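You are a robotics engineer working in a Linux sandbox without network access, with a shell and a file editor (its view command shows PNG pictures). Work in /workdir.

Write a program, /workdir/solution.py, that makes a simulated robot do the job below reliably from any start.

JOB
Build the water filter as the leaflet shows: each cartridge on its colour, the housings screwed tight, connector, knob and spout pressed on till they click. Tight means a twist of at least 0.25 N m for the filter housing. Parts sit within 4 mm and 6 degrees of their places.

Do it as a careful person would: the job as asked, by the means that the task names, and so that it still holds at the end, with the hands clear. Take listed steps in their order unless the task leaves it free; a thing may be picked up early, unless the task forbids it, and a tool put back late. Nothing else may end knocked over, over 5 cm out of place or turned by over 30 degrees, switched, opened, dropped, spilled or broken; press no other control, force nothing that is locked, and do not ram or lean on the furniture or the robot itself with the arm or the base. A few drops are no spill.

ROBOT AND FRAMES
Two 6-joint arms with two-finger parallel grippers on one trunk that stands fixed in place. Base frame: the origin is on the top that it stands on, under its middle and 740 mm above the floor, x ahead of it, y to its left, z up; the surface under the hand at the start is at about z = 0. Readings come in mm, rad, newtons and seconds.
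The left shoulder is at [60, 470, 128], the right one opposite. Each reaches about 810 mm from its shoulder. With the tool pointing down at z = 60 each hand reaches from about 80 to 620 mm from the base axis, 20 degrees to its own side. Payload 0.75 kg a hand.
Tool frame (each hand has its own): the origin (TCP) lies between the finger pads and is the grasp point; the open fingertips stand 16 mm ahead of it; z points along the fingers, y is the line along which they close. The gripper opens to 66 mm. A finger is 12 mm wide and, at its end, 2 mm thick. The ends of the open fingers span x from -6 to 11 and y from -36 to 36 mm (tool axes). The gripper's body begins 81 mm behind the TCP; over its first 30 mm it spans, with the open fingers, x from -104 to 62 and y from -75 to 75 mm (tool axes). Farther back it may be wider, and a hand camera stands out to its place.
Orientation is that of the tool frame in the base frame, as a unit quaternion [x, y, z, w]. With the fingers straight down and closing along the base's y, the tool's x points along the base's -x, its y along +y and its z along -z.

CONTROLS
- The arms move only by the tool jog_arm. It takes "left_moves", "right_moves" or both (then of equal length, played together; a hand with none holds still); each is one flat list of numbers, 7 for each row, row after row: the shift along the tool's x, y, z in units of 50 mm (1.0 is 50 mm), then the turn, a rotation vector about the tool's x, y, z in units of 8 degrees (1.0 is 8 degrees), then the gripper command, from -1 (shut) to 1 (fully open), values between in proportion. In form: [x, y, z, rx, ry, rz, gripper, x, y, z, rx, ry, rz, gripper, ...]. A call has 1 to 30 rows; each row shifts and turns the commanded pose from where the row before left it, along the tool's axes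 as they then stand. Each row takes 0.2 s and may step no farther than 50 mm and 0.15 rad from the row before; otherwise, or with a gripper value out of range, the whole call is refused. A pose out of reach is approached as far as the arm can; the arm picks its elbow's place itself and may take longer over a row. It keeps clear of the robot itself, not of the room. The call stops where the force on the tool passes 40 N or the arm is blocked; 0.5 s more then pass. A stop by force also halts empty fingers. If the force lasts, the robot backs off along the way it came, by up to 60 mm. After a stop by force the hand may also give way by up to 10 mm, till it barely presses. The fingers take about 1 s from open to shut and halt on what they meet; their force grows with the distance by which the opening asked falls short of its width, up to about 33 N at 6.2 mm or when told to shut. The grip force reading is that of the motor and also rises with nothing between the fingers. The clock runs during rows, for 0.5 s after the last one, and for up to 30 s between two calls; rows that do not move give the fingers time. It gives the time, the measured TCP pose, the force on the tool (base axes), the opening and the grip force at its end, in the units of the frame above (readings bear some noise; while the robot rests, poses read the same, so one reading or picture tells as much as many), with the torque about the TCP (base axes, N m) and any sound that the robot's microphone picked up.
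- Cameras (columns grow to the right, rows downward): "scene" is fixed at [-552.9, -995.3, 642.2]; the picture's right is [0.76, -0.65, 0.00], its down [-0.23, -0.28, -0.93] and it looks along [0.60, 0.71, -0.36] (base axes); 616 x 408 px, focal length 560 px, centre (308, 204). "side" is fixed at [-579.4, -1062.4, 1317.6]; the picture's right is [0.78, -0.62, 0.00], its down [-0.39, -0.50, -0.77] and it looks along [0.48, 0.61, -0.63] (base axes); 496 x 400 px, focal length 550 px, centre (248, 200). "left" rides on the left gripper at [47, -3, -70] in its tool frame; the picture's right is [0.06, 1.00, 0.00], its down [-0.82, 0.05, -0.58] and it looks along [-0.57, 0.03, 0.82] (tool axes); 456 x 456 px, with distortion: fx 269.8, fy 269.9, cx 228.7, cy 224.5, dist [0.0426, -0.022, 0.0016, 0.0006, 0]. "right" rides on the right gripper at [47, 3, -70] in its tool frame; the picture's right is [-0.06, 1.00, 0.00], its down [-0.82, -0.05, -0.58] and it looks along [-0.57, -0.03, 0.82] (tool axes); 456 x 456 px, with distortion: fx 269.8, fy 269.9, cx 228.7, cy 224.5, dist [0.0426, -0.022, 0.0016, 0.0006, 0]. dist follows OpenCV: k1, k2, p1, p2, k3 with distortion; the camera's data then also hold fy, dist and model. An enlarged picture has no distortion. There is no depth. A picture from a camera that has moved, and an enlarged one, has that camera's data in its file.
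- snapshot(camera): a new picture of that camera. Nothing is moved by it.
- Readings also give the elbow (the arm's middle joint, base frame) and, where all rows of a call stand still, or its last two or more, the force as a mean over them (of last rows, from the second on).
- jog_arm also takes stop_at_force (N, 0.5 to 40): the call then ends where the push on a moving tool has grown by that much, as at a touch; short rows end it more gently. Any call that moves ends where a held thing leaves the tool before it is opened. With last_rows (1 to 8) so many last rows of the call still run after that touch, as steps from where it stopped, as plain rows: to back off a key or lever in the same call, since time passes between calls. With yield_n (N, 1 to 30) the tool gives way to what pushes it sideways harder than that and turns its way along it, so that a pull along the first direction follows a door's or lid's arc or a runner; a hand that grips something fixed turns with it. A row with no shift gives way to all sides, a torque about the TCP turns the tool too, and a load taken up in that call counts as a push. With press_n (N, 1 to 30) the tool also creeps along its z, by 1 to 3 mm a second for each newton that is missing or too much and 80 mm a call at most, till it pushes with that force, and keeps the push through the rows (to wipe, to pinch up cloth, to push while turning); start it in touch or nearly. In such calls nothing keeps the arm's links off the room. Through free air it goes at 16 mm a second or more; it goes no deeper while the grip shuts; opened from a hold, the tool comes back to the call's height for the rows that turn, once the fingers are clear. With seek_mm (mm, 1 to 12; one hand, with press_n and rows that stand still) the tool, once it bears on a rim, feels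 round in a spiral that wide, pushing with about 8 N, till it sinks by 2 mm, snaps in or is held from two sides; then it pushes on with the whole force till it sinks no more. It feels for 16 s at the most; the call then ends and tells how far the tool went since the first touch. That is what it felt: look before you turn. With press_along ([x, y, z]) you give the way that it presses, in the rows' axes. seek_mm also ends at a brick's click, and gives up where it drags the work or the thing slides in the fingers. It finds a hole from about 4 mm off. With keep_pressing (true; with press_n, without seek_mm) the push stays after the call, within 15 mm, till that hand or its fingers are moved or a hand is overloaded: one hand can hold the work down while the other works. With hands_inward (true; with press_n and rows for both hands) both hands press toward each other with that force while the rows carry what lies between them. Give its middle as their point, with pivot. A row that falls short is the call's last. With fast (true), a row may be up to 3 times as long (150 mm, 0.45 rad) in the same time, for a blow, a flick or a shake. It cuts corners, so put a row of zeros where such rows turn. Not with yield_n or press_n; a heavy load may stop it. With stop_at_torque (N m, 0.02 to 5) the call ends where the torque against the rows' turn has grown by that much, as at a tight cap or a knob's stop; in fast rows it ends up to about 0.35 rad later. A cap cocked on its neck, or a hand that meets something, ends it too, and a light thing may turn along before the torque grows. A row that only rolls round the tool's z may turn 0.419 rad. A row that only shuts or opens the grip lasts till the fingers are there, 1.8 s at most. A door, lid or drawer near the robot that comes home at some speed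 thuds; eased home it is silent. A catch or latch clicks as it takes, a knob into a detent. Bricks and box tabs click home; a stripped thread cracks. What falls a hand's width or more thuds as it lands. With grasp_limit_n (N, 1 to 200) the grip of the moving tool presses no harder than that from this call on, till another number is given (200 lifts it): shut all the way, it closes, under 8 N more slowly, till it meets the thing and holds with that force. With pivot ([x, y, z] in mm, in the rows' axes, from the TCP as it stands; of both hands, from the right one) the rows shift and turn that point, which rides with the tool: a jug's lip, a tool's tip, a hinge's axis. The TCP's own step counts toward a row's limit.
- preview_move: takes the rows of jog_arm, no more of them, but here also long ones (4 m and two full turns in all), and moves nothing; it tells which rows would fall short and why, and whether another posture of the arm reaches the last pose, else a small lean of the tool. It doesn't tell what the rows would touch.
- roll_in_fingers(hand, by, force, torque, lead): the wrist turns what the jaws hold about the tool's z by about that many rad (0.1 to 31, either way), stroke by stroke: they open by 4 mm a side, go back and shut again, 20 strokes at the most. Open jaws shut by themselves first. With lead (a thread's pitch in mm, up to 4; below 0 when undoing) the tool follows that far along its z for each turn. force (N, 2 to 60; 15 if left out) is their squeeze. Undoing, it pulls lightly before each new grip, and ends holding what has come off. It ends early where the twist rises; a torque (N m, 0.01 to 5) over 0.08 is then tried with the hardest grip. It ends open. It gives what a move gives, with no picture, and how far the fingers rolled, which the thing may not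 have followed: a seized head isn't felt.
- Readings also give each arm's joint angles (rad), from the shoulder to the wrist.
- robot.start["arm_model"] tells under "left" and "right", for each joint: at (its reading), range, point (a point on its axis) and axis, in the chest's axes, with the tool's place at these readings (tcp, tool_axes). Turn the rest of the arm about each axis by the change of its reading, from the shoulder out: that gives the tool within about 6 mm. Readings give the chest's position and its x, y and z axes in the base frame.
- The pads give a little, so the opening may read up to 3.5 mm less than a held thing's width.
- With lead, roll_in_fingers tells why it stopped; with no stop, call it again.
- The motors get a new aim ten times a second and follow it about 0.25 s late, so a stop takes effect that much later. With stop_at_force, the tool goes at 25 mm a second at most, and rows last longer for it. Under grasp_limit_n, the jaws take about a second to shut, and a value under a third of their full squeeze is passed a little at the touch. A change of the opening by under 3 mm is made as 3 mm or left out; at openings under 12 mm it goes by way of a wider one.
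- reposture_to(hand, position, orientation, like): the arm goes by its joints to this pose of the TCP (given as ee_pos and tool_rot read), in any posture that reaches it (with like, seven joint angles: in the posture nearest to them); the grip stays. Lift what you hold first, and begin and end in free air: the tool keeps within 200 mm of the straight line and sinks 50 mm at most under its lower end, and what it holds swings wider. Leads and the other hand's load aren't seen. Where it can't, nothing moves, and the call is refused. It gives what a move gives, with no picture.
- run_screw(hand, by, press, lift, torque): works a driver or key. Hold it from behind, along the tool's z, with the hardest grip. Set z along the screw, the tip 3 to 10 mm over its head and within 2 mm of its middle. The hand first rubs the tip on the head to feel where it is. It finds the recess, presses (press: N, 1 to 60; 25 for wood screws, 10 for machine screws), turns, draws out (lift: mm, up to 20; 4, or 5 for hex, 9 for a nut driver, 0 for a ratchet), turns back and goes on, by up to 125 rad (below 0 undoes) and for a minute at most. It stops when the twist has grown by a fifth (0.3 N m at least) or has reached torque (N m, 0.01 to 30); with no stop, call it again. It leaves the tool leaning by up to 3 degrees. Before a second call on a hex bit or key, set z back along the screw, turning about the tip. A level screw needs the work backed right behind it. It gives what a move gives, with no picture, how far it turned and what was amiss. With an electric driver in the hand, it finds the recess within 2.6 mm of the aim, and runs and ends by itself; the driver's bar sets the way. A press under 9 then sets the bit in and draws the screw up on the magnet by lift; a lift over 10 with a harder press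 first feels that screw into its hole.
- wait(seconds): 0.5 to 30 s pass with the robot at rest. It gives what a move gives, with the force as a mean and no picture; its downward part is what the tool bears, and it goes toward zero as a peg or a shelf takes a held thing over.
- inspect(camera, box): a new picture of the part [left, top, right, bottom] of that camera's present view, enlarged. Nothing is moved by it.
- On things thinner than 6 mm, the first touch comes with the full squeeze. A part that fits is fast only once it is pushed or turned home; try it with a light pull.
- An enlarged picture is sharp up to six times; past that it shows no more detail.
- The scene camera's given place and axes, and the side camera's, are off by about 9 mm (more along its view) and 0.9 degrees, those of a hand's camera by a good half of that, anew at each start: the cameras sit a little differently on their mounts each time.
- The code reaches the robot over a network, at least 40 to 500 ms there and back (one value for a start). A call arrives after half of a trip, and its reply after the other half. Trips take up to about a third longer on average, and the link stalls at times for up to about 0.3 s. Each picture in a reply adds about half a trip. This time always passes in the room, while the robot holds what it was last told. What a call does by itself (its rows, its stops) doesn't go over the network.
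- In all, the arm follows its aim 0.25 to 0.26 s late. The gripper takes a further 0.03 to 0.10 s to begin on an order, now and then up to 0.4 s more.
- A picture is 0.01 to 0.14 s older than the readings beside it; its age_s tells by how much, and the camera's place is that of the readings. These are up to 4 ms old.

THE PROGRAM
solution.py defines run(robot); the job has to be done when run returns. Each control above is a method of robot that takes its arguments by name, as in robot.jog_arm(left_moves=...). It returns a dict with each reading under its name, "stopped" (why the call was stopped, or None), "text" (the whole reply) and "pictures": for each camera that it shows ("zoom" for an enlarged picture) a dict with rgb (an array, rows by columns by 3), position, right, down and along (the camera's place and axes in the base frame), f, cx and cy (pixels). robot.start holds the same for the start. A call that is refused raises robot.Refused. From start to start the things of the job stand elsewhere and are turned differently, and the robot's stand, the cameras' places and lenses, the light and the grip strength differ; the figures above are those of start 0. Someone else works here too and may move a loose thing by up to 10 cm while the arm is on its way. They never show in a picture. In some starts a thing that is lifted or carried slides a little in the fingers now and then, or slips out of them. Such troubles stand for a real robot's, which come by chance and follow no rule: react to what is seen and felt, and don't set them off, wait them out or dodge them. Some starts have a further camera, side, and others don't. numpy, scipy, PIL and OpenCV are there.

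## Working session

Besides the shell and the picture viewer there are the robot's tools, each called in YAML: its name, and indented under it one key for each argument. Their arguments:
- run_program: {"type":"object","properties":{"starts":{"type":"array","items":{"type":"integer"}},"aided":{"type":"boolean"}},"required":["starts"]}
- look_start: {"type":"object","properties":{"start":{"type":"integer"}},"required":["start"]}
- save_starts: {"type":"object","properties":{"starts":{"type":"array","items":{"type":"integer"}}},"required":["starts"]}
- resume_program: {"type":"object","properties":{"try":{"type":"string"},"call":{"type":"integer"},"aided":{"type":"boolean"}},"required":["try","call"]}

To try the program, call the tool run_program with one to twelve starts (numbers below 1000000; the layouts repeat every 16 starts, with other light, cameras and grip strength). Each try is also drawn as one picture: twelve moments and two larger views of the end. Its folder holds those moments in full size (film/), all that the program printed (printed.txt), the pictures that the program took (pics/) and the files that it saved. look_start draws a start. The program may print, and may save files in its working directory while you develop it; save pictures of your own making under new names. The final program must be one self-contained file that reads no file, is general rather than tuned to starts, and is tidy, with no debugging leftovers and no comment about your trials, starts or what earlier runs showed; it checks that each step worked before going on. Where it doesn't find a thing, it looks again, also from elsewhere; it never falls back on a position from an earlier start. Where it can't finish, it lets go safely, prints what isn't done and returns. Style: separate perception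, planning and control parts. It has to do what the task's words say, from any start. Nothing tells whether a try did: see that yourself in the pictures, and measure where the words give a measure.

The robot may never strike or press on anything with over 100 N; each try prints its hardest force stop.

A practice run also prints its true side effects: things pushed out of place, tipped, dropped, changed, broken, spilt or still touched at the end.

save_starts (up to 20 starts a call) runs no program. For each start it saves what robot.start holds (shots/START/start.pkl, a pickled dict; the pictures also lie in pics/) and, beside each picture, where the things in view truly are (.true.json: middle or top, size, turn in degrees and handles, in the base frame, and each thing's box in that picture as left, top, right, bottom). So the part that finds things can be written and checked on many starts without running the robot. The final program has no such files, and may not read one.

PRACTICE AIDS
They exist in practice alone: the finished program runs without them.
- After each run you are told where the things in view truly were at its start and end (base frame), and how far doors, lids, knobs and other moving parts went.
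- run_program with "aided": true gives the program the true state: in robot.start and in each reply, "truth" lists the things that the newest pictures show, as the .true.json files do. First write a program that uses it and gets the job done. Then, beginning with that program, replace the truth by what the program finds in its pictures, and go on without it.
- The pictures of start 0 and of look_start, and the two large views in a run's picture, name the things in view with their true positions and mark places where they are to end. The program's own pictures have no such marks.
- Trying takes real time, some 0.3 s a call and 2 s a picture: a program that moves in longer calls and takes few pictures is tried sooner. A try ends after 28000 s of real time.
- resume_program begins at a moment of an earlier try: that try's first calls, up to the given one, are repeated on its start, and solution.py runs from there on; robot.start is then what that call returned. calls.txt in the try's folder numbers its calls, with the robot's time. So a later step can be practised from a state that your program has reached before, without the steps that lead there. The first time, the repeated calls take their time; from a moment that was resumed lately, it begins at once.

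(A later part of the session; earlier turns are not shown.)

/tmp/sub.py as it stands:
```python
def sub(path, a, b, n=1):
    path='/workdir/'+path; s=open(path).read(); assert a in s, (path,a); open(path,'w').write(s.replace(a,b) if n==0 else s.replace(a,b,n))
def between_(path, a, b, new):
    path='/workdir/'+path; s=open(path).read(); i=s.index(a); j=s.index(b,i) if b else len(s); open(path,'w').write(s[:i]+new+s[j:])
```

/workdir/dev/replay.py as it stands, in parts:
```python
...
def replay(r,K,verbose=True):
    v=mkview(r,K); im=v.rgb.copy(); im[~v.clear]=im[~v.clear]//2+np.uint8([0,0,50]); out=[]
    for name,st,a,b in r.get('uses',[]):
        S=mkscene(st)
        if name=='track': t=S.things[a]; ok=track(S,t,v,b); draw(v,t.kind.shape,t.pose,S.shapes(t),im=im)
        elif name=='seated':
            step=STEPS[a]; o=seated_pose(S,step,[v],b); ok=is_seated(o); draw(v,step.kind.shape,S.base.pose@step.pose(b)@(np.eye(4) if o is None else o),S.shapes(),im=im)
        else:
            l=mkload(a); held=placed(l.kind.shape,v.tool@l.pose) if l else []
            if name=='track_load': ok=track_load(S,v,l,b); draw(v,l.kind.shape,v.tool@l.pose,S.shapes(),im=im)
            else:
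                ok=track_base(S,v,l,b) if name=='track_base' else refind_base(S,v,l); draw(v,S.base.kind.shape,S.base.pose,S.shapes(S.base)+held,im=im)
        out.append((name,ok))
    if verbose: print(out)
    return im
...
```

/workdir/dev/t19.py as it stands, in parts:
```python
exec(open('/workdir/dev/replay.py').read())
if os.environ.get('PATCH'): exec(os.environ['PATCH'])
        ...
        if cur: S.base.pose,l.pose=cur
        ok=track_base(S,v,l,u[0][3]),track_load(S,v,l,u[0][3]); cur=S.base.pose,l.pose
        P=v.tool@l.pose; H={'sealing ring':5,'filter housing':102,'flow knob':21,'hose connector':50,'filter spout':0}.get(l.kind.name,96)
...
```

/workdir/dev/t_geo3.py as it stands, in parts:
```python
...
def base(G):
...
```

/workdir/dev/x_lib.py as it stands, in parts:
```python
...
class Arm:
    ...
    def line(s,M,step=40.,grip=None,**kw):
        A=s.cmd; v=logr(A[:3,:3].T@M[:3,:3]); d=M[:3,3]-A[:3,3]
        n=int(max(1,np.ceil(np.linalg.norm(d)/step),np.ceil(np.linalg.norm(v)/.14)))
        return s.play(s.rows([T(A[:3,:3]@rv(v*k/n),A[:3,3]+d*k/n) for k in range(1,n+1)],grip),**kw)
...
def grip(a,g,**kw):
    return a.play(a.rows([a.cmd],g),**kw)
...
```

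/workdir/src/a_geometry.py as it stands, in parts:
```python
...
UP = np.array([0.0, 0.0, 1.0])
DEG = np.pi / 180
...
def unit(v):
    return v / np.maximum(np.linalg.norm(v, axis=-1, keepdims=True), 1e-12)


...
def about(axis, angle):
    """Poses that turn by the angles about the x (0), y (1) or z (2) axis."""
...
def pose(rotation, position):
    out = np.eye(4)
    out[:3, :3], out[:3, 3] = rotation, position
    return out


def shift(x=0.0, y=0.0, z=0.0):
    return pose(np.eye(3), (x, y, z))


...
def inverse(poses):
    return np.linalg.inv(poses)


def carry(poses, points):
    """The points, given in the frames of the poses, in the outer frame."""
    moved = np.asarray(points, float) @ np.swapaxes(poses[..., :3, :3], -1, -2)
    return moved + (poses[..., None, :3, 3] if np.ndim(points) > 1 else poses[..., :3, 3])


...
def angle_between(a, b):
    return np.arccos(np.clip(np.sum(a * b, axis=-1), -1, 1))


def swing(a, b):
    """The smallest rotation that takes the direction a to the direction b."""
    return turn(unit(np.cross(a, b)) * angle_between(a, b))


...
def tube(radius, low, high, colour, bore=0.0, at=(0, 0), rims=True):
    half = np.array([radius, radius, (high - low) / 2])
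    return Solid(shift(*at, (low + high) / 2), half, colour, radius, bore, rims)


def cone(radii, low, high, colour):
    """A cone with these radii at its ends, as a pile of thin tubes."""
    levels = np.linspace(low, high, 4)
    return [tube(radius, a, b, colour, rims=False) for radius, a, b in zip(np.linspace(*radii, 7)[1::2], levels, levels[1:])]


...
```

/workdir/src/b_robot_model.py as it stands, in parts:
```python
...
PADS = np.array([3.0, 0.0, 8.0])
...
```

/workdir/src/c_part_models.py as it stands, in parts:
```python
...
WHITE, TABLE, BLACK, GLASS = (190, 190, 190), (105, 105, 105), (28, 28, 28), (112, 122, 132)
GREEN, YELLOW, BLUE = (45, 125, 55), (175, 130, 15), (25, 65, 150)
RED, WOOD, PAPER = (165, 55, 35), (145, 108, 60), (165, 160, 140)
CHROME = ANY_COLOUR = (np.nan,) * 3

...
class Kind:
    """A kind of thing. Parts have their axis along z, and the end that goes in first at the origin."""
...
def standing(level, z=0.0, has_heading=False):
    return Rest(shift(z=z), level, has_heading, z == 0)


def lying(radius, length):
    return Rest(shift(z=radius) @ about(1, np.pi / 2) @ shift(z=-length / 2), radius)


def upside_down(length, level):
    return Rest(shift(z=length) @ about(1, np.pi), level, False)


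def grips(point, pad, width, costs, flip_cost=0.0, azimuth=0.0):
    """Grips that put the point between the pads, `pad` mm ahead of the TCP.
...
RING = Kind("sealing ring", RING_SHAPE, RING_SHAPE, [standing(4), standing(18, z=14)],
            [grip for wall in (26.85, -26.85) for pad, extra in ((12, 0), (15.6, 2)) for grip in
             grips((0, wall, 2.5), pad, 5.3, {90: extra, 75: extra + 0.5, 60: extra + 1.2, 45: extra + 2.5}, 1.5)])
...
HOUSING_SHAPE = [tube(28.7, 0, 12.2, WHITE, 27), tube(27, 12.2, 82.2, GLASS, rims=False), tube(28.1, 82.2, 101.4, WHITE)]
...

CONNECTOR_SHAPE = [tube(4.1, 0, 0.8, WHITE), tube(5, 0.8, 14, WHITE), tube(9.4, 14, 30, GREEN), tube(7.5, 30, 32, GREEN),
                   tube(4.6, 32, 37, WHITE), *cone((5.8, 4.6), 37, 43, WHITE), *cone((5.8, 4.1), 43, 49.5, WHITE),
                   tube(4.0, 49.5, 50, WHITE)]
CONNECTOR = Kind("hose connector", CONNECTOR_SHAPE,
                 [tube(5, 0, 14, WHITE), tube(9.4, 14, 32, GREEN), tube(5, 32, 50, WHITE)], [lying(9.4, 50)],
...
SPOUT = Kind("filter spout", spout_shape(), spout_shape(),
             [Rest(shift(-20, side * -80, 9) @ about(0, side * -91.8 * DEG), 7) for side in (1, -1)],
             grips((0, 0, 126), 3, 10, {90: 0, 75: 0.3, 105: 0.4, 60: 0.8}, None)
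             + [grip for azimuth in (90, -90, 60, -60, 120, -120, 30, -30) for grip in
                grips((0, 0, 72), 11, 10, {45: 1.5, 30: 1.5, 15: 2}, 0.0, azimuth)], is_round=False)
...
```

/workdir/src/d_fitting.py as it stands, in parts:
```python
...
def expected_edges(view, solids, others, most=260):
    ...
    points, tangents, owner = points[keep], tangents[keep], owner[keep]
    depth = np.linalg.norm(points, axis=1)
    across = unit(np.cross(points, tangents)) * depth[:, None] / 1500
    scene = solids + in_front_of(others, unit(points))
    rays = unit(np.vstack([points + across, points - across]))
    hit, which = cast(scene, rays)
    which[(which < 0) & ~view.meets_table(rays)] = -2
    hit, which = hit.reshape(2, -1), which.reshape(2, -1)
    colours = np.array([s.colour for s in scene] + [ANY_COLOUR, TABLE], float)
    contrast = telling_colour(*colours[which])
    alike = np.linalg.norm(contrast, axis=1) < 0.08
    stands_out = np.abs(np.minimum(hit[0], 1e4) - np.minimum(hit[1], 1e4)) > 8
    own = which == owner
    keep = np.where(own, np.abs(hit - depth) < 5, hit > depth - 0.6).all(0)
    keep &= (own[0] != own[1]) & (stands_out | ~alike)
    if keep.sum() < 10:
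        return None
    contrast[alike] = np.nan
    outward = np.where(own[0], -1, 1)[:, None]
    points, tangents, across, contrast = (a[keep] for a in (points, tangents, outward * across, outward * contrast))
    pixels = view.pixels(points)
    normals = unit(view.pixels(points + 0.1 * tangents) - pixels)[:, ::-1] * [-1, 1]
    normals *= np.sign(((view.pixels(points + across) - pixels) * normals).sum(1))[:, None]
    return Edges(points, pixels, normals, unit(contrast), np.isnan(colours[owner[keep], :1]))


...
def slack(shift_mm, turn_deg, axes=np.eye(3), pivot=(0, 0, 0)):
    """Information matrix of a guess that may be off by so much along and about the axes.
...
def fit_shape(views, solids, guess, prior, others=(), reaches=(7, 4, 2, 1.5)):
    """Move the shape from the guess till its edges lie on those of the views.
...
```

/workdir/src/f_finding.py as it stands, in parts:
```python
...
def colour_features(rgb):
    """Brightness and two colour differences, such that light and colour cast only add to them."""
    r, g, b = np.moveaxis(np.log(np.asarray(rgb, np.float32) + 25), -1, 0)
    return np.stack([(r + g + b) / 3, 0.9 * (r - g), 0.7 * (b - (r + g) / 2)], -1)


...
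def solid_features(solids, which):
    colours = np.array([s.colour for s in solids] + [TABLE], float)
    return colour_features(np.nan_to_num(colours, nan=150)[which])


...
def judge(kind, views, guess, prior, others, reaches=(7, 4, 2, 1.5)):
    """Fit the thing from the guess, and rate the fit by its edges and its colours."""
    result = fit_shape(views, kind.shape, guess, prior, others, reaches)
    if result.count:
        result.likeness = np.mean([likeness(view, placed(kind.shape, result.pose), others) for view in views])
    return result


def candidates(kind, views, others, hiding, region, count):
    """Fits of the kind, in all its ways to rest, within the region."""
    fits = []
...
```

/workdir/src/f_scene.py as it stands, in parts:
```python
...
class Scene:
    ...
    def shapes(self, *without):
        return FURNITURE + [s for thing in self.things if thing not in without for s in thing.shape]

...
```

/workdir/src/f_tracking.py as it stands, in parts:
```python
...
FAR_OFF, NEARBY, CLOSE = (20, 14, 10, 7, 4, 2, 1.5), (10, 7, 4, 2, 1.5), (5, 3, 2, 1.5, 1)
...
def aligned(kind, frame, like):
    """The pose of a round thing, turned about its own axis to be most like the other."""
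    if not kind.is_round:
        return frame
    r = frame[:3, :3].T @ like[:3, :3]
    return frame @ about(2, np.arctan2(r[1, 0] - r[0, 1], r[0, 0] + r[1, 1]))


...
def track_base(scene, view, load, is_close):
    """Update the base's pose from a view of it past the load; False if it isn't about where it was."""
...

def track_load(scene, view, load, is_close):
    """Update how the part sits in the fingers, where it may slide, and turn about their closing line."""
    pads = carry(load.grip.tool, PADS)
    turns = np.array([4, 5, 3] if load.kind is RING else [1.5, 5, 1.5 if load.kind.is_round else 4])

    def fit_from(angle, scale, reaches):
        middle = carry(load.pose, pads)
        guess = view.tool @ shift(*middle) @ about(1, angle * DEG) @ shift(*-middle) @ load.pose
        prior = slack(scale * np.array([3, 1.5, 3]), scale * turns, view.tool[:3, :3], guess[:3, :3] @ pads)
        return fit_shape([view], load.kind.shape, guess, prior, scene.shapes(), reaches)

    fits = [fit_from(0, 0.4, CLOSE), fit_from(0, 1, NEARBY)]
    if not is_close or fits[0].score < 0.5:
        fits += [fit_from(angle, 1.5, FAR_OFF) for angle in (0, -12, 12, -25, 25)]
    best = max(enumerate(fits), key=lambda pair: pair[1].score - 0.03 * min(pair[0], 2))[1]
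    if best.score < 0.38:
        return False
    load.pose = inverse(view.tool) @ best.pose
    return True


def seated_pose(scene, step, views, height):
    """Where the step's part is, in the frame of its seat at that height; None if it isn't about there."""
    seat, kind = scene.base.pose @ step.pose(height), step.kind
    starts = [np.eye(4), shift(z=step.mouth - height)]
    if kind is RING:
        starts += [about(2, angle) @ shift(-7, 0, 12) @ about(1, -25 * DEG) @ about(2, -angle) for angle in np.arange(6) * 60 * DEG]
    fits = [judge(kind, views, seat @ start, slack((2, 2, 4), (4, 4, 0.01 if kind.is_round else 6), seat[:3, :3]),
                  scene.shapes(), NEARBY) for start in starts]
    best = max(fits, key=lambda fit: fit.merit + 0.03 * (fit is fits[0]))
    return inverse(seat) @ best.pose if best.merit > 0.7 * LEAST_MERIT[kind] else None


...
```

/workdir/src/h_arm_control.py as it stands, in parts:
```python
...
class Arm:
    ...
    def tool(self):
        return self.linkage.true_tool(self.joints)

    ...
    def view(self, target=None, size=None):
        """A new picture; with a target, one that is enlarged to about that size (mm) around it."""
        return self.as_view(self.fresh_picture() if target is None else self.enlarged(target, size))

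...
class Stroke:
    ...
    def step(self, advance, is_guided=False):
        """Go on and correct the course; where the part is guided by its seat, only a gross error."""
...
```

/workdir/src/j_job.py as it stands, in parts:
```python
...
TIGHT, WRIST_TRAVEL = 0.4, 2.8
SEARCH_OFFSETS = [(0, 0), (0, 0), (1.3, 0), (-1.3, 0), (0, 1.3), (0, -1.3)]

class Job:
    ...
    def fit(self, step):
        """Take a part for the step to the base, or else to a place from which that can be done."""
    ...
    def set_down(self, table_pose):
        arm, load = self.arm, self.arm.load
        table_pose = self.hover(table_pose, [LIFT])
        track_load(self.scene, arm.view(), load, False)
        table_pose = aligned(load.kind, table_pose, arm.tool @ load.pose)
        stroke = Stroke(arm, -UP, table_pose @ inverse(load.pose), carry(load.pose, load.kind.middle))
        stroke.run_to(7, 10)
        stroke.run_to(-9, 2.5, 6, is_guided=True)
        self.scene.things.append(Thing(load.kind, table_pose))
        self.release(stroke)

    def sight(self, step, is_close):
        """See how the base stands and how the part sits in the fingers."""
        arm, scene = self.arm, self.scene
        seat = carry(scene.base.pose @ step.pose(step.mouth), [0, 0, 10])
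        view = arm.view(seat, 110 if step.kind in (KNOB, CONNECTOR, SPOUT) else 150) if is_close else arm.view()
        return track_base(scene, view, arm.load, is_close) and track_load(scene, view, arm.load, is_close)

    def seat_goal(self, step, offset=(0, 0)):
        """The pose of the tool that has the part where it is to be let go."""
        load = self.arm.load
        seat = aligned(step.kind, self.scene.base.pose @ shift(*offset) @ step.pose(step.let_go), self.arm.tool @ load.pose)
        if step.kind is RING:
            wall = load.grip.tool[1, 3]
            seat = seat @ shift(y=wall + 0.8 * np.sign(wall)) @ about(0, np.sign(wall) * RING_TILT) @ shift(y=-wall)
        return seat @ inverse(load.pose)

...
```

View /tmp/m.png

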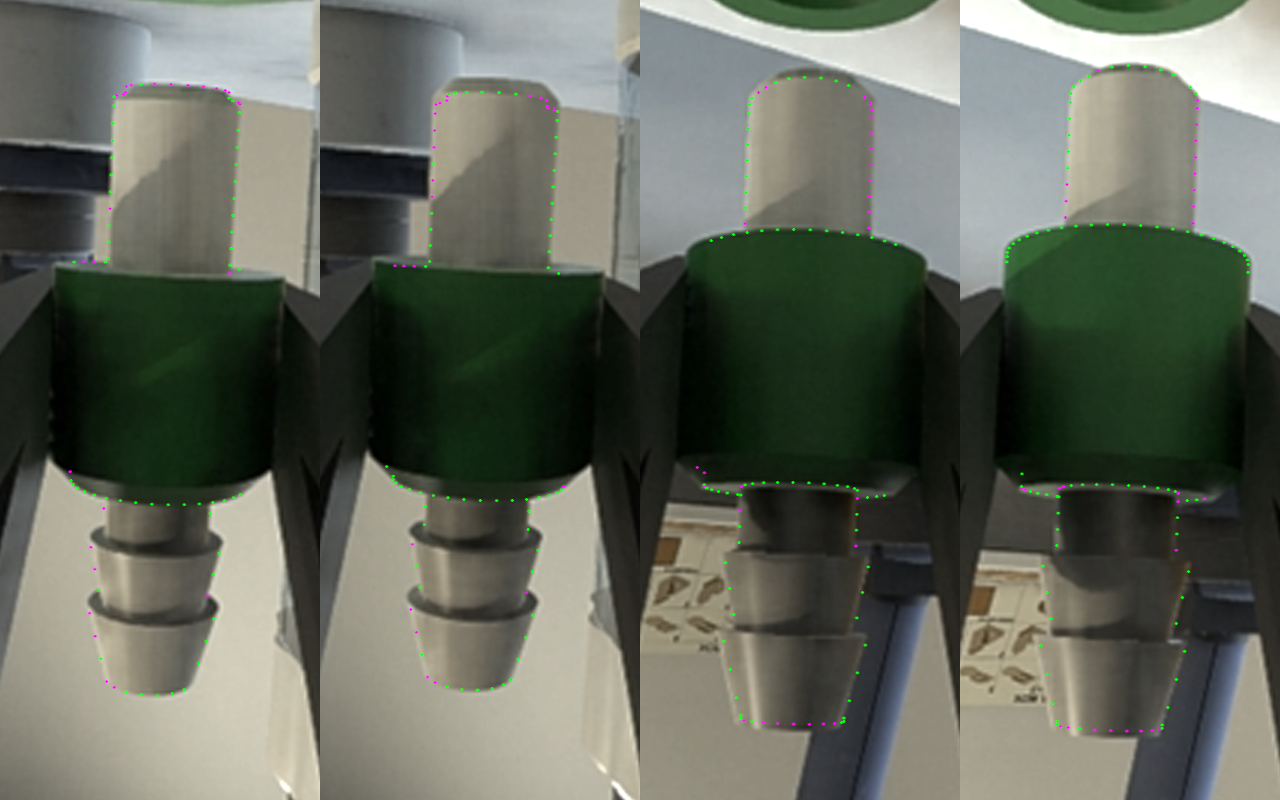

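```bash
cd /workdir; cat > /tmp/e.py <<'EOF'
exec(open('/tmp/sub.py').read())
between_('src/f_tracking.py','def track_load(','def seated_pose(','''def track_load(scene, view, load):
    """Update how the part sits in the fingers, where it may slide, and turn about their closing line.

    Its distance from the camera is hard to see, and is kept unless the part is seen to have moved.
    """
    pads = carry(load.grip.tool, PADS)
    turns = np.array([4, 5, 3] if load.kind is RING else [1.5, 5, 1.5 if load.kind.is_round else 4])
    middle, held = carry(load.pose, pads), view.tool @ load.pose

    def fit_from(angle, scale, reaches, more=0):
        guess = view.tool @ shift(*middle) @ about(1, angle * DEG) @ shift(*-middle) @ load.pose
        prior = slack(scale * np.array([3, 1.5, 3]), scale * turns, view.tool[:3, :3], guess[:3, :3] @ pads)
        return fit_shape([view], load.kind.shape, guess, prior + more, scene.shapes(), reaches)

    best = fit_from(0, 0.3, CLOSE, slack((50, 50, 0.08), 90, swing(UP, unit(held[:3, 3] - view.pose[:3, 3]))))
    moved = np.linalg.norm(carry(best.pose, pads) - carry(held, pads))
    if best.score < 0.5 or moved > 1.5 or angle_between(best.pose[:3, 2], held[:3, 2]) > 3 * DEG:
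        free = max([fit_from(0, 1, NEARBY)] + [fit_from(angle, 1.5, FAR_OFF) for angle in (0, -12, 12, -25, 25)],
                   key=lambda fit: fit.score)
        best = free if free.score > best.score + 0.05 else best
    if best.score < 0.38:
        return False
    load.pose = inverse(view.tool) @ best.pose
    return True


''')
sub('src/j_job.py','track_load(self.scene, arm.view(), load, False)','track_load(self.scene, arm.view(), load)')
sub('src/j_job.py','track_load(scene, view, arm.load, is_close)','track_load(scene, view, arm.load)')
sub('dev/replay.py','track_load(S,v,l,b)','track_load(S,v,l)')
sub('dev/t19.py','track_load(S,v,l,u[0][3])','track_load(S,v,l)')
sub('src/f_finding.py','''for view in views])
    return result
''','''for view in views])
    if kind is SPOUT:
        # Chrome takes its colours from what is around it.
        result.likeness = (result.likeness + 0.6) / 2
    return result
''')
sub('src/j_job.py','SEARCH_OFFSETS = [(0, 0), (0, 0), (1.3, 0), (-1.3, 0), (0, 1.3), (0, -1.3)]','''# Where to try a seat: along the camera's line of sight, where it is least sure, and across it.
SEARCH_OFFSETS = [(0, 0), (1.7, 0), (-1.7, 0), (0, 1.3), (0, -1.3), (3.4, 0), (-3.4, 0)]''')
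sub('src/j_job.py','''        load = self.arm.load
        seat = aligned(step.kind, self.scene.base.pose @ shift(*offset) @ step.pose(step.let_go), self.arm.tool @ load.pose)
''','''        arm, load = self.arm, self.arm.load
        seat = aligned(step.kind, self.scene.base.pose @ step.pose(step.let_go), arm.tool @ load.pose)
        across = unit(arm.tool[:3, 1] * [1, 1, 0])
        seat[:3, 3] += offset[0] * np.cross(across, UP) + offset[1] * across
''')
EOF
python3 /tmp/e.py; cd dev; python3 t19.py 037 036 033 032 | cut -c1-140
```

```text
037 2 connector (True, True) far   along -0.7 side 0.3 z -0.8 elev 19 [ 0.9 -1.9  0.4] [-0.  -2.4 -0.4] tilt 0.1/0
037 3 connector (True, True) close along 0.1 side 0.4 z 0.4 elev 11 [ 0.8 -1.8 -0.2] [ 0.4 -1.4  0.2] tilt 1.0/1
037 4 connector (True, True) close along -0.4 side -0.6 z -0.4 elev 13 [ 1.  -1.9  0.2] [ 0.9 -2.6 -0.2] tilt 2.1/2
037 5 connector (True, True) close along -0.4 side 0.7 z -0.2 elev 13 [ 1.1 -1.8  0.2] [ 0.1 -1.6  0. ] tilt 2.1/2
037 6 connector (False, True) close along -0.6 side -0.0 z -0.7 elev 13 [ 1.1 -1.8  0.2] [ 0.5 -2.3 -0.5] tilt 2.2/2
037 7 connector (True, True) close along -0.7 side -0.4 z -0.5 elev 12 [ 1.4 -1.2 -0. ] [ 0.9 -2.1 -0.6] tilt 2.5/2
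037 8 connector (True, True) close along -1.1 side 0.1 z -0.7 elev 12 [ 1.2 -1.5  0.1] [ 0.1 -2.3 -0.5] tilt 2.7/2
037 12 connector (True, True) far   along 0.1 side 0.4 z -0.2 elev 34 [ 1.2 -1.3  0.7] [ 1.1 -1.1  0.5] tilt 0.7/2
037 13 connector (True, True) close along -0.3 side -0.3 z -0.3 elev 27 [ 1.6 -1.   0.6] [ 1.3 -1.6  0.3] tilt 0.6/1
037 14 connector (True, True) close along -2.4 side -0.3 z -0.8 elev 28 [ 1.4 -0.9  0.5] [-0.7 -2.6 -0.3] tilt 1.9/3
037 15 connector (True, True) close along -2.7 side 0.4 z -0.9 elev 31 [ 1.4 -1.1  0.5] [-1.3 -2.4 -0.4] tilt 3.8/4
037 16 connector (True, True) close along -3.2 side -0.1 z -1.2 elev 29 [ 1.5 -1.2  0.7] [-1.4 -3.2 -0.6] tilt 1.5/2
037 17 connector (True, True) close along -3.0 side 0.1 z -1.0 elev 28 [ 1.4 -1.2  0.5] [-1.5 -2.9 -0.5] tilt 1.8/2
037 18 connector (True, True) close along -3.4 side 0.0 z -1.8 elev 28 [ 1.4 -0.8  0.7] [-1.8 -2.8 -1.2] tilt 1.5/1
036 2 r housing (True, True) far   along -1.2 side 0.2 z -0.7 elev 79 [ 1.6 -2.   0.4] [ 3.1 -2.1 -0.4] tilt 1.4/2
036 3 r housing (True, True) close along 0.2 side 0.6 z 0.5 elev 69 [ 2.7 -1.2 -0.1] [ 2.7 -2.   0.3] tilt 0.5/0
036 20 r housing (True, True) far   along -3.8 side -0.0 z -3.3 elev 84 [ 0.5 -1.4  0.9] [-2.6 -3.9 -2.4] tilt 1.5/2
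036 21 r housing (True, False) close along -3.2 side 0.6 z -4.4 elev 80 [ 0.2 -1.9  1.3] [-2.7 -3.7 -3.1] tilt 0.9/1
036 27 r housing (True, True) far   along -1.7 side -0.0 z -1.6 elev 77 [ 2.7 -2.4  0. ] [ 1.5 -2.  -1.6] tilt 1.2/1
036 28 r housing (True, False) close along -1.1 side 0.1 z -0.6 elev 65 [ 1.9 -1.8 -0.5] [ 1.2 -1.3 -1.1] tilt 0.3/1
036 35 flow knob (True, True) far   along -0.6 side -0.0 z -1.7 elev 74 [ 1.6 -1.5  0.1] [ 1.5 -0.7 -1.6] tilt 0.8/1
036 36 flow knob (True, True) close along -1.7 side 0.2 z -1.7 elev 66 [ 1.4 -2.1  0.4] [ 1.9 -0.4 -1.3] tilt 0.4/0
033 2 cartridge (True, True) far   along 0.1 side 0.4 z 0.4 elev 79 [ 0.6 -1.  -0.6] [ 0.3 -1.3 -0.2] tilt 1.4/2
033 3 cartridge (True, True) close along 0.2 side 0.1 z 0.3 elev 75 [ 0.8 -0.9 -0. ] [ 0.5 -0.9  0.2] tilt 0.2/0
033 7 cartridge (True, True) far   along -0.4 side -0.3 z -0.1 elev 73 [ 2.2 -1.5 -0.6] [ 2.3 -1.8 -0.8] tilt 1.5/2
033 8 cartridge (True, True) close along -0.1 side 0.0 z -0.4 elev 67 [ 2.  -1.1 -0.5] [ 1.9 -1.2 -0.9] tilt 0.2/0
033 12 r housing (False, False) far   along -2.3 side 0.5 z 0.5 elev 67 [ 1.5 -1.5 -0.9] [ 3.8 -1.5 -0.4] tilt 1.4/2
033 16 r housing (False, False) far   along -1.5 side -1.6 z 0.3 elev 66 [ 2.5 -2.5 -0.9] [ 4.2 -1.1 -0.6] tilt 1.9/2
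032 33 ling ring (True, True) far   along -0.6 side -0.2 z -0.9 elev 69 [ 1.3 -1.1 -0.2] [ 1.8 -1.1 -1.1] tilt 1.0/1
032 34 ling ring (True, True) close along -0.6 side 0.3 z -0.8 elev 66 [ 1.4 -0.9 -0.6] [ 1.7 -1.4 -1.4] tilt 8.1/8
032 38 ling ring (True, True) far   along -0.7 side -0.2 z -0.6 elev 71 [ 0.5 -1.1  0. ] [ 1.  -1.1 -0.6] tilt 1.2/1
032 39 ling ring (True, True) close along -0.3 side -0.5 z 0.2 elev 66 [ 0.7 -0.8 -0.1] [ 1.1 -0.4  0.1] tilt 8.5/8
032 43 ling ring (True, True) far   along -0.2 side -0.9 z -0.0 elev 70 [ 2.2 -0.7 -0.8] [ 2.9 -0.8 -0.8] tilt 3.8/3
032 44 ling ring (True, True) close along -0.4 side 0.3 z -0.8 elev 66 [ 2.4 -0.8 -1. ] [ 2.2 -1.2 -1.8] tilt 8.0/7
032 48 cartridge (True, True) far   along -0.6 side 0.1 z -1.5 elev 79 [ 0.7 -1.3 -0.4] [ 0.9 -1.  -1.9] tilt 0.8/0
032 49 cartridge (True, True) close along -0.3 side 0.8 z -2.2 elev 75 [ 0.7 -1.1 -0.6] [ 1.3 -1.2 -2.8] tilt 0.3/0
```

```bash
cd /workdir/dev; python3 replay.py 036 2 3 20 21 27 28
```

```text
[('track_base', True), ('track_load', True)]
[('track_base', True), ('track_load', True)]
[('track_base', True), ('track_load', True)]
[('track_base', True), ('track_load', False)]
[('track_base', True), ('track_load', True)]
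[('track_base', True), ('track_load', False)]
```

View /tmp/m.png

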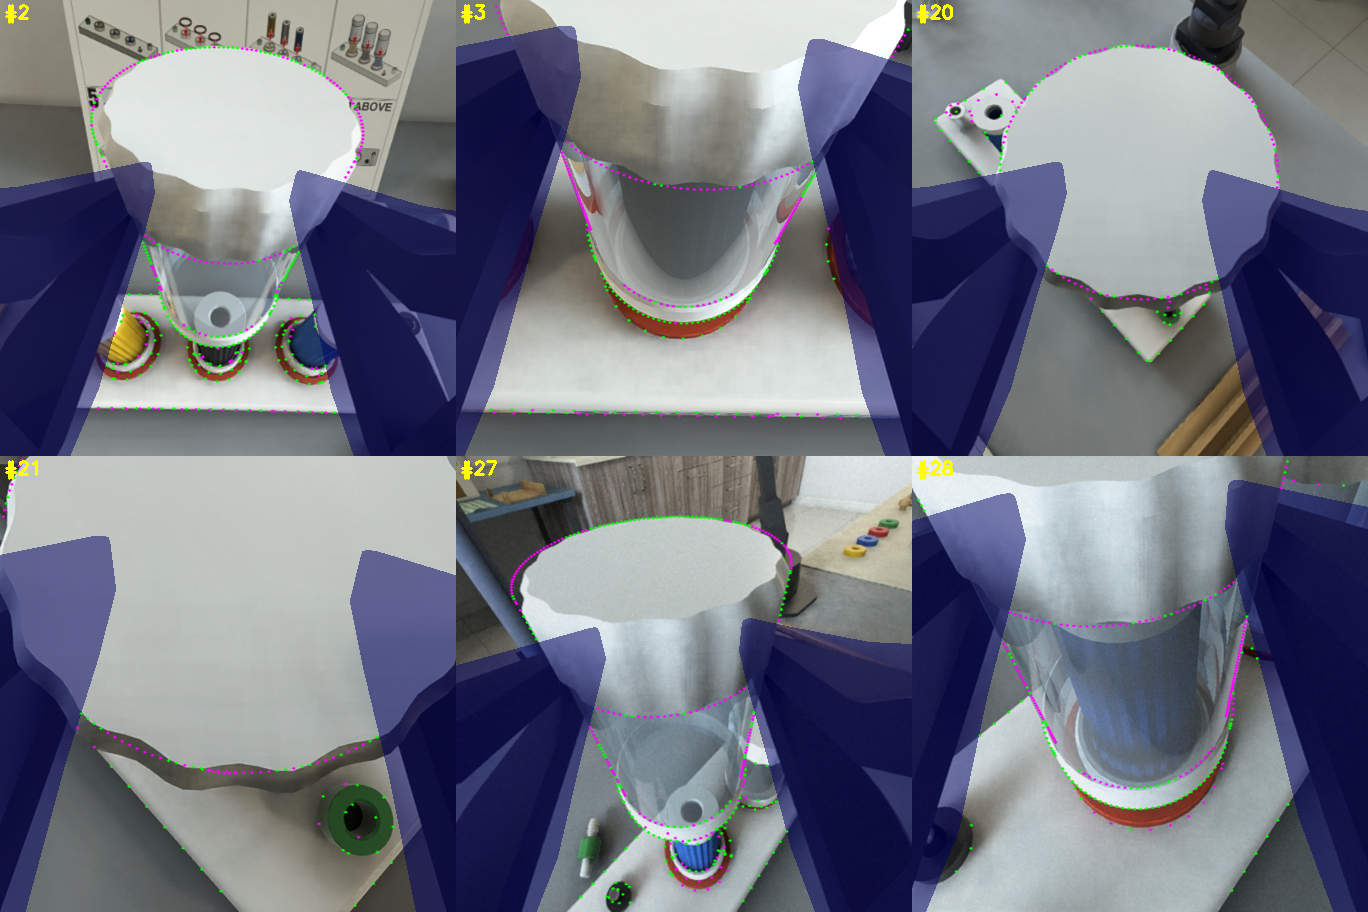

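```bash
cd /workdir; cat > /tmp/e.py <<'EOF'
exec(open('/tmp/sub.py').read())
between_('src/c_part_models.py','HOUSING_SHAPE = ','SCREWING_GRIP','''HOUSING_SHAPE = [tube(28.7, 0, 12.2, WHITE, 27), tube(27, 12.2, 82.2, GLASS, rims=False), tube(28.1, 82.2, 100, WHITE),
                 tube(26.2, 100, 102, WHITE)]
HOUSING = Kind("filter housing", HOUSING_SHAPE, [tube(28.5, 0, 102, WHITE)],
               [lying(28.3, 102), standing(100), upside_down(102, 100)],
               grips((0, 0, 66), 3, 54, {60: 0.8, 50: 0.3, 40: 0}, 1.2)
               + grips((0, 0, 66), 3, 54, {30: 0, 20: 0.2, 10: 0.5, 0: 0.8, -45: 1})
               + grips((0, 0, 90), 3, 56, {90: 0, 75: 0.3}))
''')
EOF
python3 /tmp/e.py; cd dev; python3 t19.py 036 | cut -c1-140 | head -6
cat > /tmp/p1.py <<'EOF'
import inspect
_src=open('/workdir/src/d_fitting.py').read()
exec(_src.replace("    contrast[alike] = np.nan\n","    contrast[alike | (np.abs(unit(contrast).sum(1)) > 1.7) & (depth < 130) & (colours[which].min(0).min(1) > 90)] = np.nan\n"))
EOF
PATCH="$(cat /tmp/p1.py)" python3 t19.py 037 036| cut -c1-140
PATCH="
CONNECTOR_SHAPE[:]=[replace(s,colour=CHROME) if s.colour==WHITE else s for s in CONNECTOR_SHAPE]" python3 t19.py 037 | cut -c1-140
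```

```text
036 2 r housing (True, True) far   along -1.3 side 0.2 z -0.7 elev 79 [ 1.6 -2.   0.4] [ 3.2 -2.2 -0.3] tilt 1.5/2
036 3 r housing (True, True) close along 0.2 side 0.6 z 0.5 elev 69 [ 2.7 -1.2 -0.2] [ 2.7 -2.   0.3] tilt 0.5/0
036 20 r housing (True, True) far   along -3.0 side -0.4 z -1.6 elev 84 [ 0.6 -1.4  0.8] [-1.7 -3.8 -0.8] tilt 1.2/2
036 21 r housing (True, True) close along -2.8 side -0.1 z -2.3 elev 80 [ 0.3 -1.6  0.9] [-1.9 -3.5 -1.4] tilt 0.1/1
036 27 r housing (True, True) far   along -1.8 side 0.0 z -1.7 elev 77 [ 2.7 -2.4  0. ] [ 1.4 -2.  -1.7] tilt 1.2/1
036 28 r housing (True, True) close along -2.1 side -1.1 z -3.0 elev 65 [ 1.9 -1.8 -0.5] [-0.3 -1.7 -3.5] tilt 1.1/1
037 2 connector (True, True) far   along -0.8 side 0.2 z -0.9 elev 19 [ 1.  -1.7  0.5] [-0.  -2.4 -0.4] tilt 0.1/0
037 3 connector (True, True) close along -0.4 side 0.2 z 0.2 elev 10 [ 1.1 -1.1  0.1] [ 0.3 -1.5  0.2] tilt 1.1/1
037 4 connector (True, True) close along -0.6 side -0.8 z -0.4 elev 13 [ 1.  -1.7  0.2] [ 0.8 -2.7 -0.2] tilt 2.2/2
037 5 connector (True, True) close along -0.8 side 0.4 z -0.3 elev 13 [ 1.2 -1.3  0.3] [ 0.  -1.7  0.1] tilt 2.2/2
037 6 connector (False, True) close along -0.9 side -0.3 z -0.8 elev 13 [ 1.2 -1.3  0.3] [ 0.4 -2.3 -0.5] tilt 2.3/2
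037 7 connector (True, True) close along -0.4 side -0.3 z -0.5 elev 12 [ 1.2 -1.5 -0.1] [ 0.8 -2.1 -0.6] tilt 2.7/2
037 8 connector (True, True) close along -0.7 side 0.2 z -0.5 elev 12 [ 1. -2. -0.] [ 0.1 -2.4 -0.5] tilt 2.8/2
037 12 connector (True, True) far   along 0.2 side 0.4 z -0.2 elev 34 [ 1.2 -1.3  0.7] [ 1.1 -1.   0.5] tilt 0.7/2
037 13 connector (True, True) close along -0.3 side -0.3 z -0.3 elev 27 [ 1.6 -1.   0.6] [ 1.3 -1.6  0.3] tilt 0.6/1
037 14 connector (True, True) close along -2.4 side -0.2 z -0.8 elev 28 [ 1.4 -0.9  0.5] [-0.7 -2.5 -0.3] tilt 2.0/3
037 15 connector (True, True) close along -2.7 side 0.4 z -0.9 elev 31 [ 1.4 -1.1  0.5] [-1.3 -2.4 -0.4] tilt 3.8/4
037 16 connector (True, True) close along -3.2 side -0.1 z -1.3 elev 29 [ 1.5 -1.2  0.7] [-1.4 -3.2 -0.6] tilt 1.8/2
037 17 connector (True, True) close along -3.0 side 0.1 z -1.0 elev 28 [ 1.4 -1.2  0.5] [-1.4 -2.9 -0.5] tilt 1.8/2
037 18 connector (True, True) close along -3.3 side 0.0 z -1.8 elev 28 [ 1.4 -0.8  0.7] [-1.7 -2.7 -1.1] tilt 1.5/1
036 2 r housing (True, True) far   along -1.3 side 0.2 z -0.7 elev 79 [ 1.6 -2.   0.4] [ 3.2 -2.2 -0.3] tilt 1.5/2
036 3 r housing (True, True) close along 0.2 side 0.6 z 0.5 elev 69 [ 2.7 -1.2 -0.2] [ 2.7 -1.9  0.3] tilt 0.5/0
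036 20 r housing (True, True) far   along -3.0 side -0.4 z -1.6 elev 84 [ 0.6 -1.4  0.8] [-1.7 -3.8 -0.8] tilt 1.1/2
036 21 r housing (True, True) close along -0.2 side -1.7 z -2.2 elev 80 [ 0.3 -1.6  0.9] [ 1.1 -3.1 -1.3] tilt 5.4/1
036 27 r housing (True, True) far   along -1.8 side 0.0 z -1.7 elev 77 [ 2.7 -2.4  0. ] [ 1.4 -2.  -1.7] tilt 1.2/1
036 28 r housing (True, True) close along -2.1 side -1.1 z -3.1 elev 65 [ 1.9 -1.8 -0.5] [-0.3 -1.6 -3.5] tilt 1.1/1
036 35 flow knob (True, True) far   along -0.9 side 0.2 z -1.3 elev 74 [ 1.5 -1.6 -0.3] [ 1.5 -0.7 -1.6] tilt 0.8/1
036 36 flow knob (True, True) close along -1.8 side 0.2 z -1.4 elev 66 [ 1.4 -2.1  0.1] [ 1.9 -0.4 -1.3] tilt 0.4/0
037 2 connector (True, True) far   along -0.8 side 0.1 z -0.9 elev 19 [ 1.  -1.7  0.5] [ 0.  -2.4 -0.4] tilt 0.1/0
037 3 connector (True, True) close along -0.6 side 0.1 z 0.2 elev 10 [ 1.2 -1.   0.1] [ 0.3 -1.5  0.3] tilt 1.2/1
037 4 connector (True, True) close along -0.9 side -0.8 z -0.5 elev 13 [ 1.2 -1.4  0.4] [ 0.8 -2.7 -0.1] tilt 2.3/2
037 5 connector (False, True) close along -0.8 side 0.5 z -0.3 elev 13 [ 1.2 -1.4  0.4] [-0.  -1.8  0.1] tilt 2.3/2
037 6 connector (False, True) close along -0.9 side -0.2 z -0.8 elev 13 [ 1.2 -1.4  0.4] [ 0.4 -2.3 -0.5] tilt 2.3/2
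037 7 connector (True, True) close along -0.4 side -0.2 z -0.5 elev 12 [ 1.3 -1.5 -0.1] [ 0.8 -2.1 -0.5] tilt 2.7/2
037 8 connector (True, True) close along -0.9 side 0.1 z -0.6 elev 12 [ 1.1 -1.7  0.1] [ 0.  -2.4 -0.5] tilt 2.9/2
037 12 connector (True, True) far   along 0.2 side 0.4 z -0.2 elev 34 [ 1.2 -1.3  0.7] [ 1.1 -1.   0.5] tilt 0.6/2
037 13 connector (True, True) close along -0.2 side -0.3 z -0.2 elev 27 [ 1.6 -1.   0.6] [ 1.4 -1.5  0.4] tilt 0.5/1
037 14 connector (True, True) close along -0.5 side -0.3 z -0.3 elev 28 [ 1.4 -0.9  0.5] [ 0.9 -1.6  0.3] tilt 2.2/3
037 15 connector (True, True) close along -0.6 side 0.5 z -0.1 elev 31 [ 1.4 -1.1  0.5] [ 0.4 -1.2  0.4] tilt 3.4/4
037 16 connector (True, True) close along -1.0 side 0.1 z -0.6 elev 29 [ 1.5 -1.2  0.7] [ 0.4 -2.   0.1] tilt 1.0/2
037 17 connector (True, True) close along -0.7 side 0.2 z -0.2 elev 28 [ 1.3 -1.2  0.4] [ 0.4 -1.7  0.2] tilt 1.2/2
037 18 connector (True, True) close along -1.0 side 0.2 z -0.9 elev 28 [ 1.3 -0.9  0.5] [ 0.2 -1.5 -0.3] tilt 0.7/1
```

```bash
cd /workdir; cat > /tmp/e.py <<'EOF'
exec(open('/tmp/sub.py').read())
sub('src/c_part_models.py','CHROME = ANY_COLOUR = (np.nan,) * 3','''# These look lighter or darker than what is behind them, as the light falls.
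CHROME, IVORY = CHANGEFUL = (150, 150, 150), (190, 190, 188)
ANY_COLOUR = (np.nan,) * 3''')
between_('src/c_part_models.py','CONNECTOR_SHAPE = ','CONNECTOR = ','''CONNECTOR_SHAPE = [tube(4.1, 0, 0.8, IVORY), tube(5, 0.8, 14, IVORY), tube(9.4, 14, 30, GREEN), tube(7.5, 30, 32, GREEN),
                   tube(4.6, 32, 37, IVORY), *cone((5.8, 4.6), 37, 43, IVORY), *cone((5.8, 4.1), 43, 49.5, IVORY),
                   tube(4.0, 49.5, 50, IVORY)]
''')
sub('src/d_fitting.py','np.array([s.colour for s in scene] + [ANY_COLOUR, TABLE], float)','np.array([ANY_COLOUR if s.colour in CHANGEFUL else s.colour for s in scene] + [ANY_COLOUR, TABLE], float)')
sub('src/f_finding.py','''    colours = np.array([s.colour for s in solids] + [TABLE], float)
    return colour_features(np.nan_to_num(colours, nan=150)[which])''','''    return colour_features(np.array([s.colour for s in solids] + [TABLE])[which])''')
sub('src/f_tracking.py','best.score + 0.05 else','best.score + 0.1 else')
sub('src/j_job.py','''        return track_base(scene, view, arm.load, is_close) and track_load(scene, view, arm.load)''','''        sees_base = track_base(scene, view, arm.load, is_close)
        track_load(scene, view, arm.load)
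        return sees_base''')
sub('src/j_job.py','''"""See how the base stands and how the part sits in the fingers."""''','''"""See how the base stands and how the part sits in the fingers; False if the base isn't where it was."""''')
EOF
python3 /tmp/e.py; cd dev; python3 t19.py 037 036 | cut -c1-140 | tail -14; cd ..;  dev/mk.sh None 036_start3 10
```

```text
037 13 connector (True, True) close along -0.2 side -0.3 z -0.2 elev 27 [ 1.6 -1.   0.6] [ 1.4 -1.5  0.4] tilt 0.5/1
037 14 connector (True, True) close along -0.5 side -0.3 z -0.3 elev 28 [ 1.4 -0.9  0.5] [ 0.9 -1.6  0.3] tilt 2.2/3
037 15 connector (True, True) close along -0.6 side 0.5 z -0.1 elev 31 [ 1.4 -1.1  0.5] [ 0.4 -1.2  0.4] tilt 3.4/4
037 16 connector (True, True) close along -1.0 side 0.1 z -0.6 elev 29 [ 1.5 -1.2  0.7] [ 0.4 -2.   0.1] tilt 1.0/2
037 17 connector (True, True) close along -0.7 side 0.2 z -0.2 elev 28 [ 1.3 -1.2  0.4] [ 0.4 -1.7  0.2] tilt 1.2/2
037 18 connector (True, True) close along -1.0 side 0.2 z -0.9 elev 28 [ 1.3 -0.9  0.5] [ 0.2 -1.5 -0.3] tilt 0.7/1
036 2 r housing (True, True) far   along -1.3 side 0.2 z -0.7 elev 79 [ 1.6 -2.   0.4] [ 3.2 -2.2 -0.3] tilt 1.5/2
036 3 r housing (True, True) close along 0.2 side 0.6 z 0.5 elev 69 [ 2.7 -1.2 -0.2] [ 2.7 -2.   0.3] tilt 0.5/0
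036 20 r housing (True, True) far   along -3.0 side -0.4 z -1.6 elev 84 [ 0.6 -1.4  0.8] [-1.7 -3.8 -0.8] tilt 1.2/2
036 21 r housing (True, True) close along -2.8 side -0.1 z -2.3 elev 80 [ 0.3 -1.6  0.9] [-1.9 -3.5 -1.4] tilt 0.1/1
036 27 r housing (True, True) far   along -1.8 side 0.0 z -1.7 elev 77 [ 2.7 -2.4  0. ] [ 1.4 -2.  -1.7] tilt 1.2/1
036 28 r housing (True, False) close along -1.2 side 0.2 z -0.7 elev 65 [ 1.9 -1.8 -0.5] [ 1.2 -1.2 -1.1] tilt 0.2/1
036 35 flow knob (True, True) far   along -0.9 side 0.2 z -1.3 elev 74 [ 1.5 -1.6 -0.3] [ 1.5 -0.7 -1.6] tilt 0.8/1
036 36 flow knob (True, True) close along -1.6 side 0.4 z -1.2 elev 66 [ 1.3 -1.9 -0. ] [ 1.9 -0.4 -1.3] tilt 0.4/0
resume at call 981
```

resume_program:
  try: "036_start3"
  call: 981
  aided: true

```text
start 3: the program ran to its end; ended at 1703 s after 421 calls; force stops 0; side effects: none; picture: runs/038_start3/film.png
truly, at the start (base frame, mm): filter base middle [295.0, 50.0, 29.0], turned -90.0 degrees; sealing ring middle [184.0, 354.0, 17.0], turned -93.0 degrees; sediment cartridge middle [458.0, 473.0, 48.0], turned 139.0 degrees; sealing ring middle [274.0, 350.0, 17.0], turned -93.0 degrees; carbon cartridge middle [131.0, 250.0, 48.0], turned 101.0 degrees; sealing ring middle [364.0, 345.0, 17.0], turned -93.0 degrees; mineral cartridge middle [446.0, 275.0, 48.0], turned 49.0 degrees; filter housing middle [233.0, -371.0, 28.0], turned -117.0 degrees; filter housing middle [446.0, -166.0, 28.0], turned 78.0 degrees; filter housing middle [430.0, 106.0, 28.0], turned 121.0 degrees; hose connector middle [209.0, -84.0, 10.0], turned 137.0 degrees; flow knob middle [457.0, -64.0, 11.0], turned -126.0 degrees; filter spout middle [504.0, -369.0, 85.0],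 turned -41.0 degrees; ribbed board middle [274.0, 350.0, 7.0], turned -93.0 degrees; filter leaflet middle [609.0, 50.0, 133.0], turned -90.0 degrees; spout holder middle [483.0, -333.0, 13.0], turned -101.0 degrees
truly, at the end (base frame, mm): filter base middle [295.0, 50.0, 29.0], turned -90.0 degrees; sealing ring middle [294.0, -15.0, 37.0], turned -105.0 degrees; sediment cartridge middle [295.0, 156.0, 82.0], turned 35.0 degrees; sealing ring middle [295.0, 156.0, 37.0], turned -33.0 degrees; carbon cartridge middle [296.0, 70.0, 82.0], turned 175.0 degrees; sealing ring middle [295.0, 70.0, 36.0], turned -60.0 degrees; mineral cartridge middle [295.0, -15.0, 82.0], turned -26.0 degrees; filter housing middle [295.0, -15.0, 90.0], turned -49.0 degrees; filter housing middle [295.0, 155.0, 90.0], turned -60.0 degrees; filter housing middle [295.0, 70.0, 90.0], turned 170.0 degrees; hose connector middle [295.0, 218.0, 62.0], turned 45.0 degrees; flow knob middle [271.0, -84.0, 52.0], turned 133.0 degrees; filter spout middle [155.0, -2.0, 8.0], turned 58.0 degrees; yellow jar lid middle [130.0, 790.0, 7.0], turned -90.0 degrees; blue spoon jar middle [250.0, 905.0, 35.0], turned -90.0 degrees; green spoon jar middle [345.0, 905.0, 35.0], turned -90.0 degrees
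STEP 10 call 984 t 1258 real 2
 plan hose connector at [211. -87.] L slope 20 cost 2.7 
   track_base #3 False 0.45/0.57/55 d[0. 0. 0.] r[0. 0. 0.] at [297.1  47.7  28.4] TRUE [295.  50.  29.] y-90 t0 z[0.0, 58.0]
  enter False left 12.2 push 8 call 1029
  enter False left 11.8 push 7 call 1046
   track_base #5 False 0.43/0.55/52 d[0. 0. 0.] r[0. 0. 0.] at [298.3  48.5  29.1] TRUE [295.  50.  29.] y-90 t0 z[0.0, 58.0]
  enter False left 13.8 push 7 call 1066
  enter False left 12.5 push 8 call 1086
   track_base #7 False 0.44/0.60/53 d[0. 0. 0.] r[0. 0. 0.] at [298.5  48.5  29.5] TRUE [295.  50.  29.] y-90 t0 z[0.0, 58.0]
  HEARD snap call 1118
  enter True left 1.3 push 13 call 1118
STEP 11 call 1125 t 1409 real 204
 plan filter spout at [ 514. -363.] R slope 90 cost 0.4 
  enter False left -8.5 push 20 call 1188
  enter False left -8.3 push 0 call 1228
  enter False left -8.2 push 0 call 1252
  enter False left -8.4 push 0 call 1277
  enter False left -8.9 push -0 call 1305
  enter False left -8.0 push 0 call 1331
  enter False left -9.1 push 0 call 1359
filter spout: it doesn't go into its place
 plan filter spout at [141. -56.] R slope 75 cost 1.1 
   track #19 False 0.32/0.05/64 d[0. 0. 0.] r[0. 0. 0.] at [141.  -56.2 113.9] TRUE [155.  -2.   8.] y58 t92 z[-4.0, 20.0]
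filter spout: it has gone from its place
filter spout: no hand can take the filter spout to its place
filter spout: no hand can take the filter spout to its place
filter spout: no hand can take the filter spout to its place
filter spout: no hand can take the filter spout to its place
filter spout: no hand can take the filter spout to its place
call 1402 ev_run
    job.do(STEPS[i])
    ~~~~~~^^^^^^^^^^
  File "solution.py", line 2226, in do
    self.persist(self.fit, step)
    ~~~~~~~~~~~~^^^^^^^^^^^^^^^^
  File "solution.py", line 1980, in persist
    raise Trouble(f"the {step.kind.name} didn't get into its place")
<run_path>.Trouble: the filter spout didn't get into its place
```

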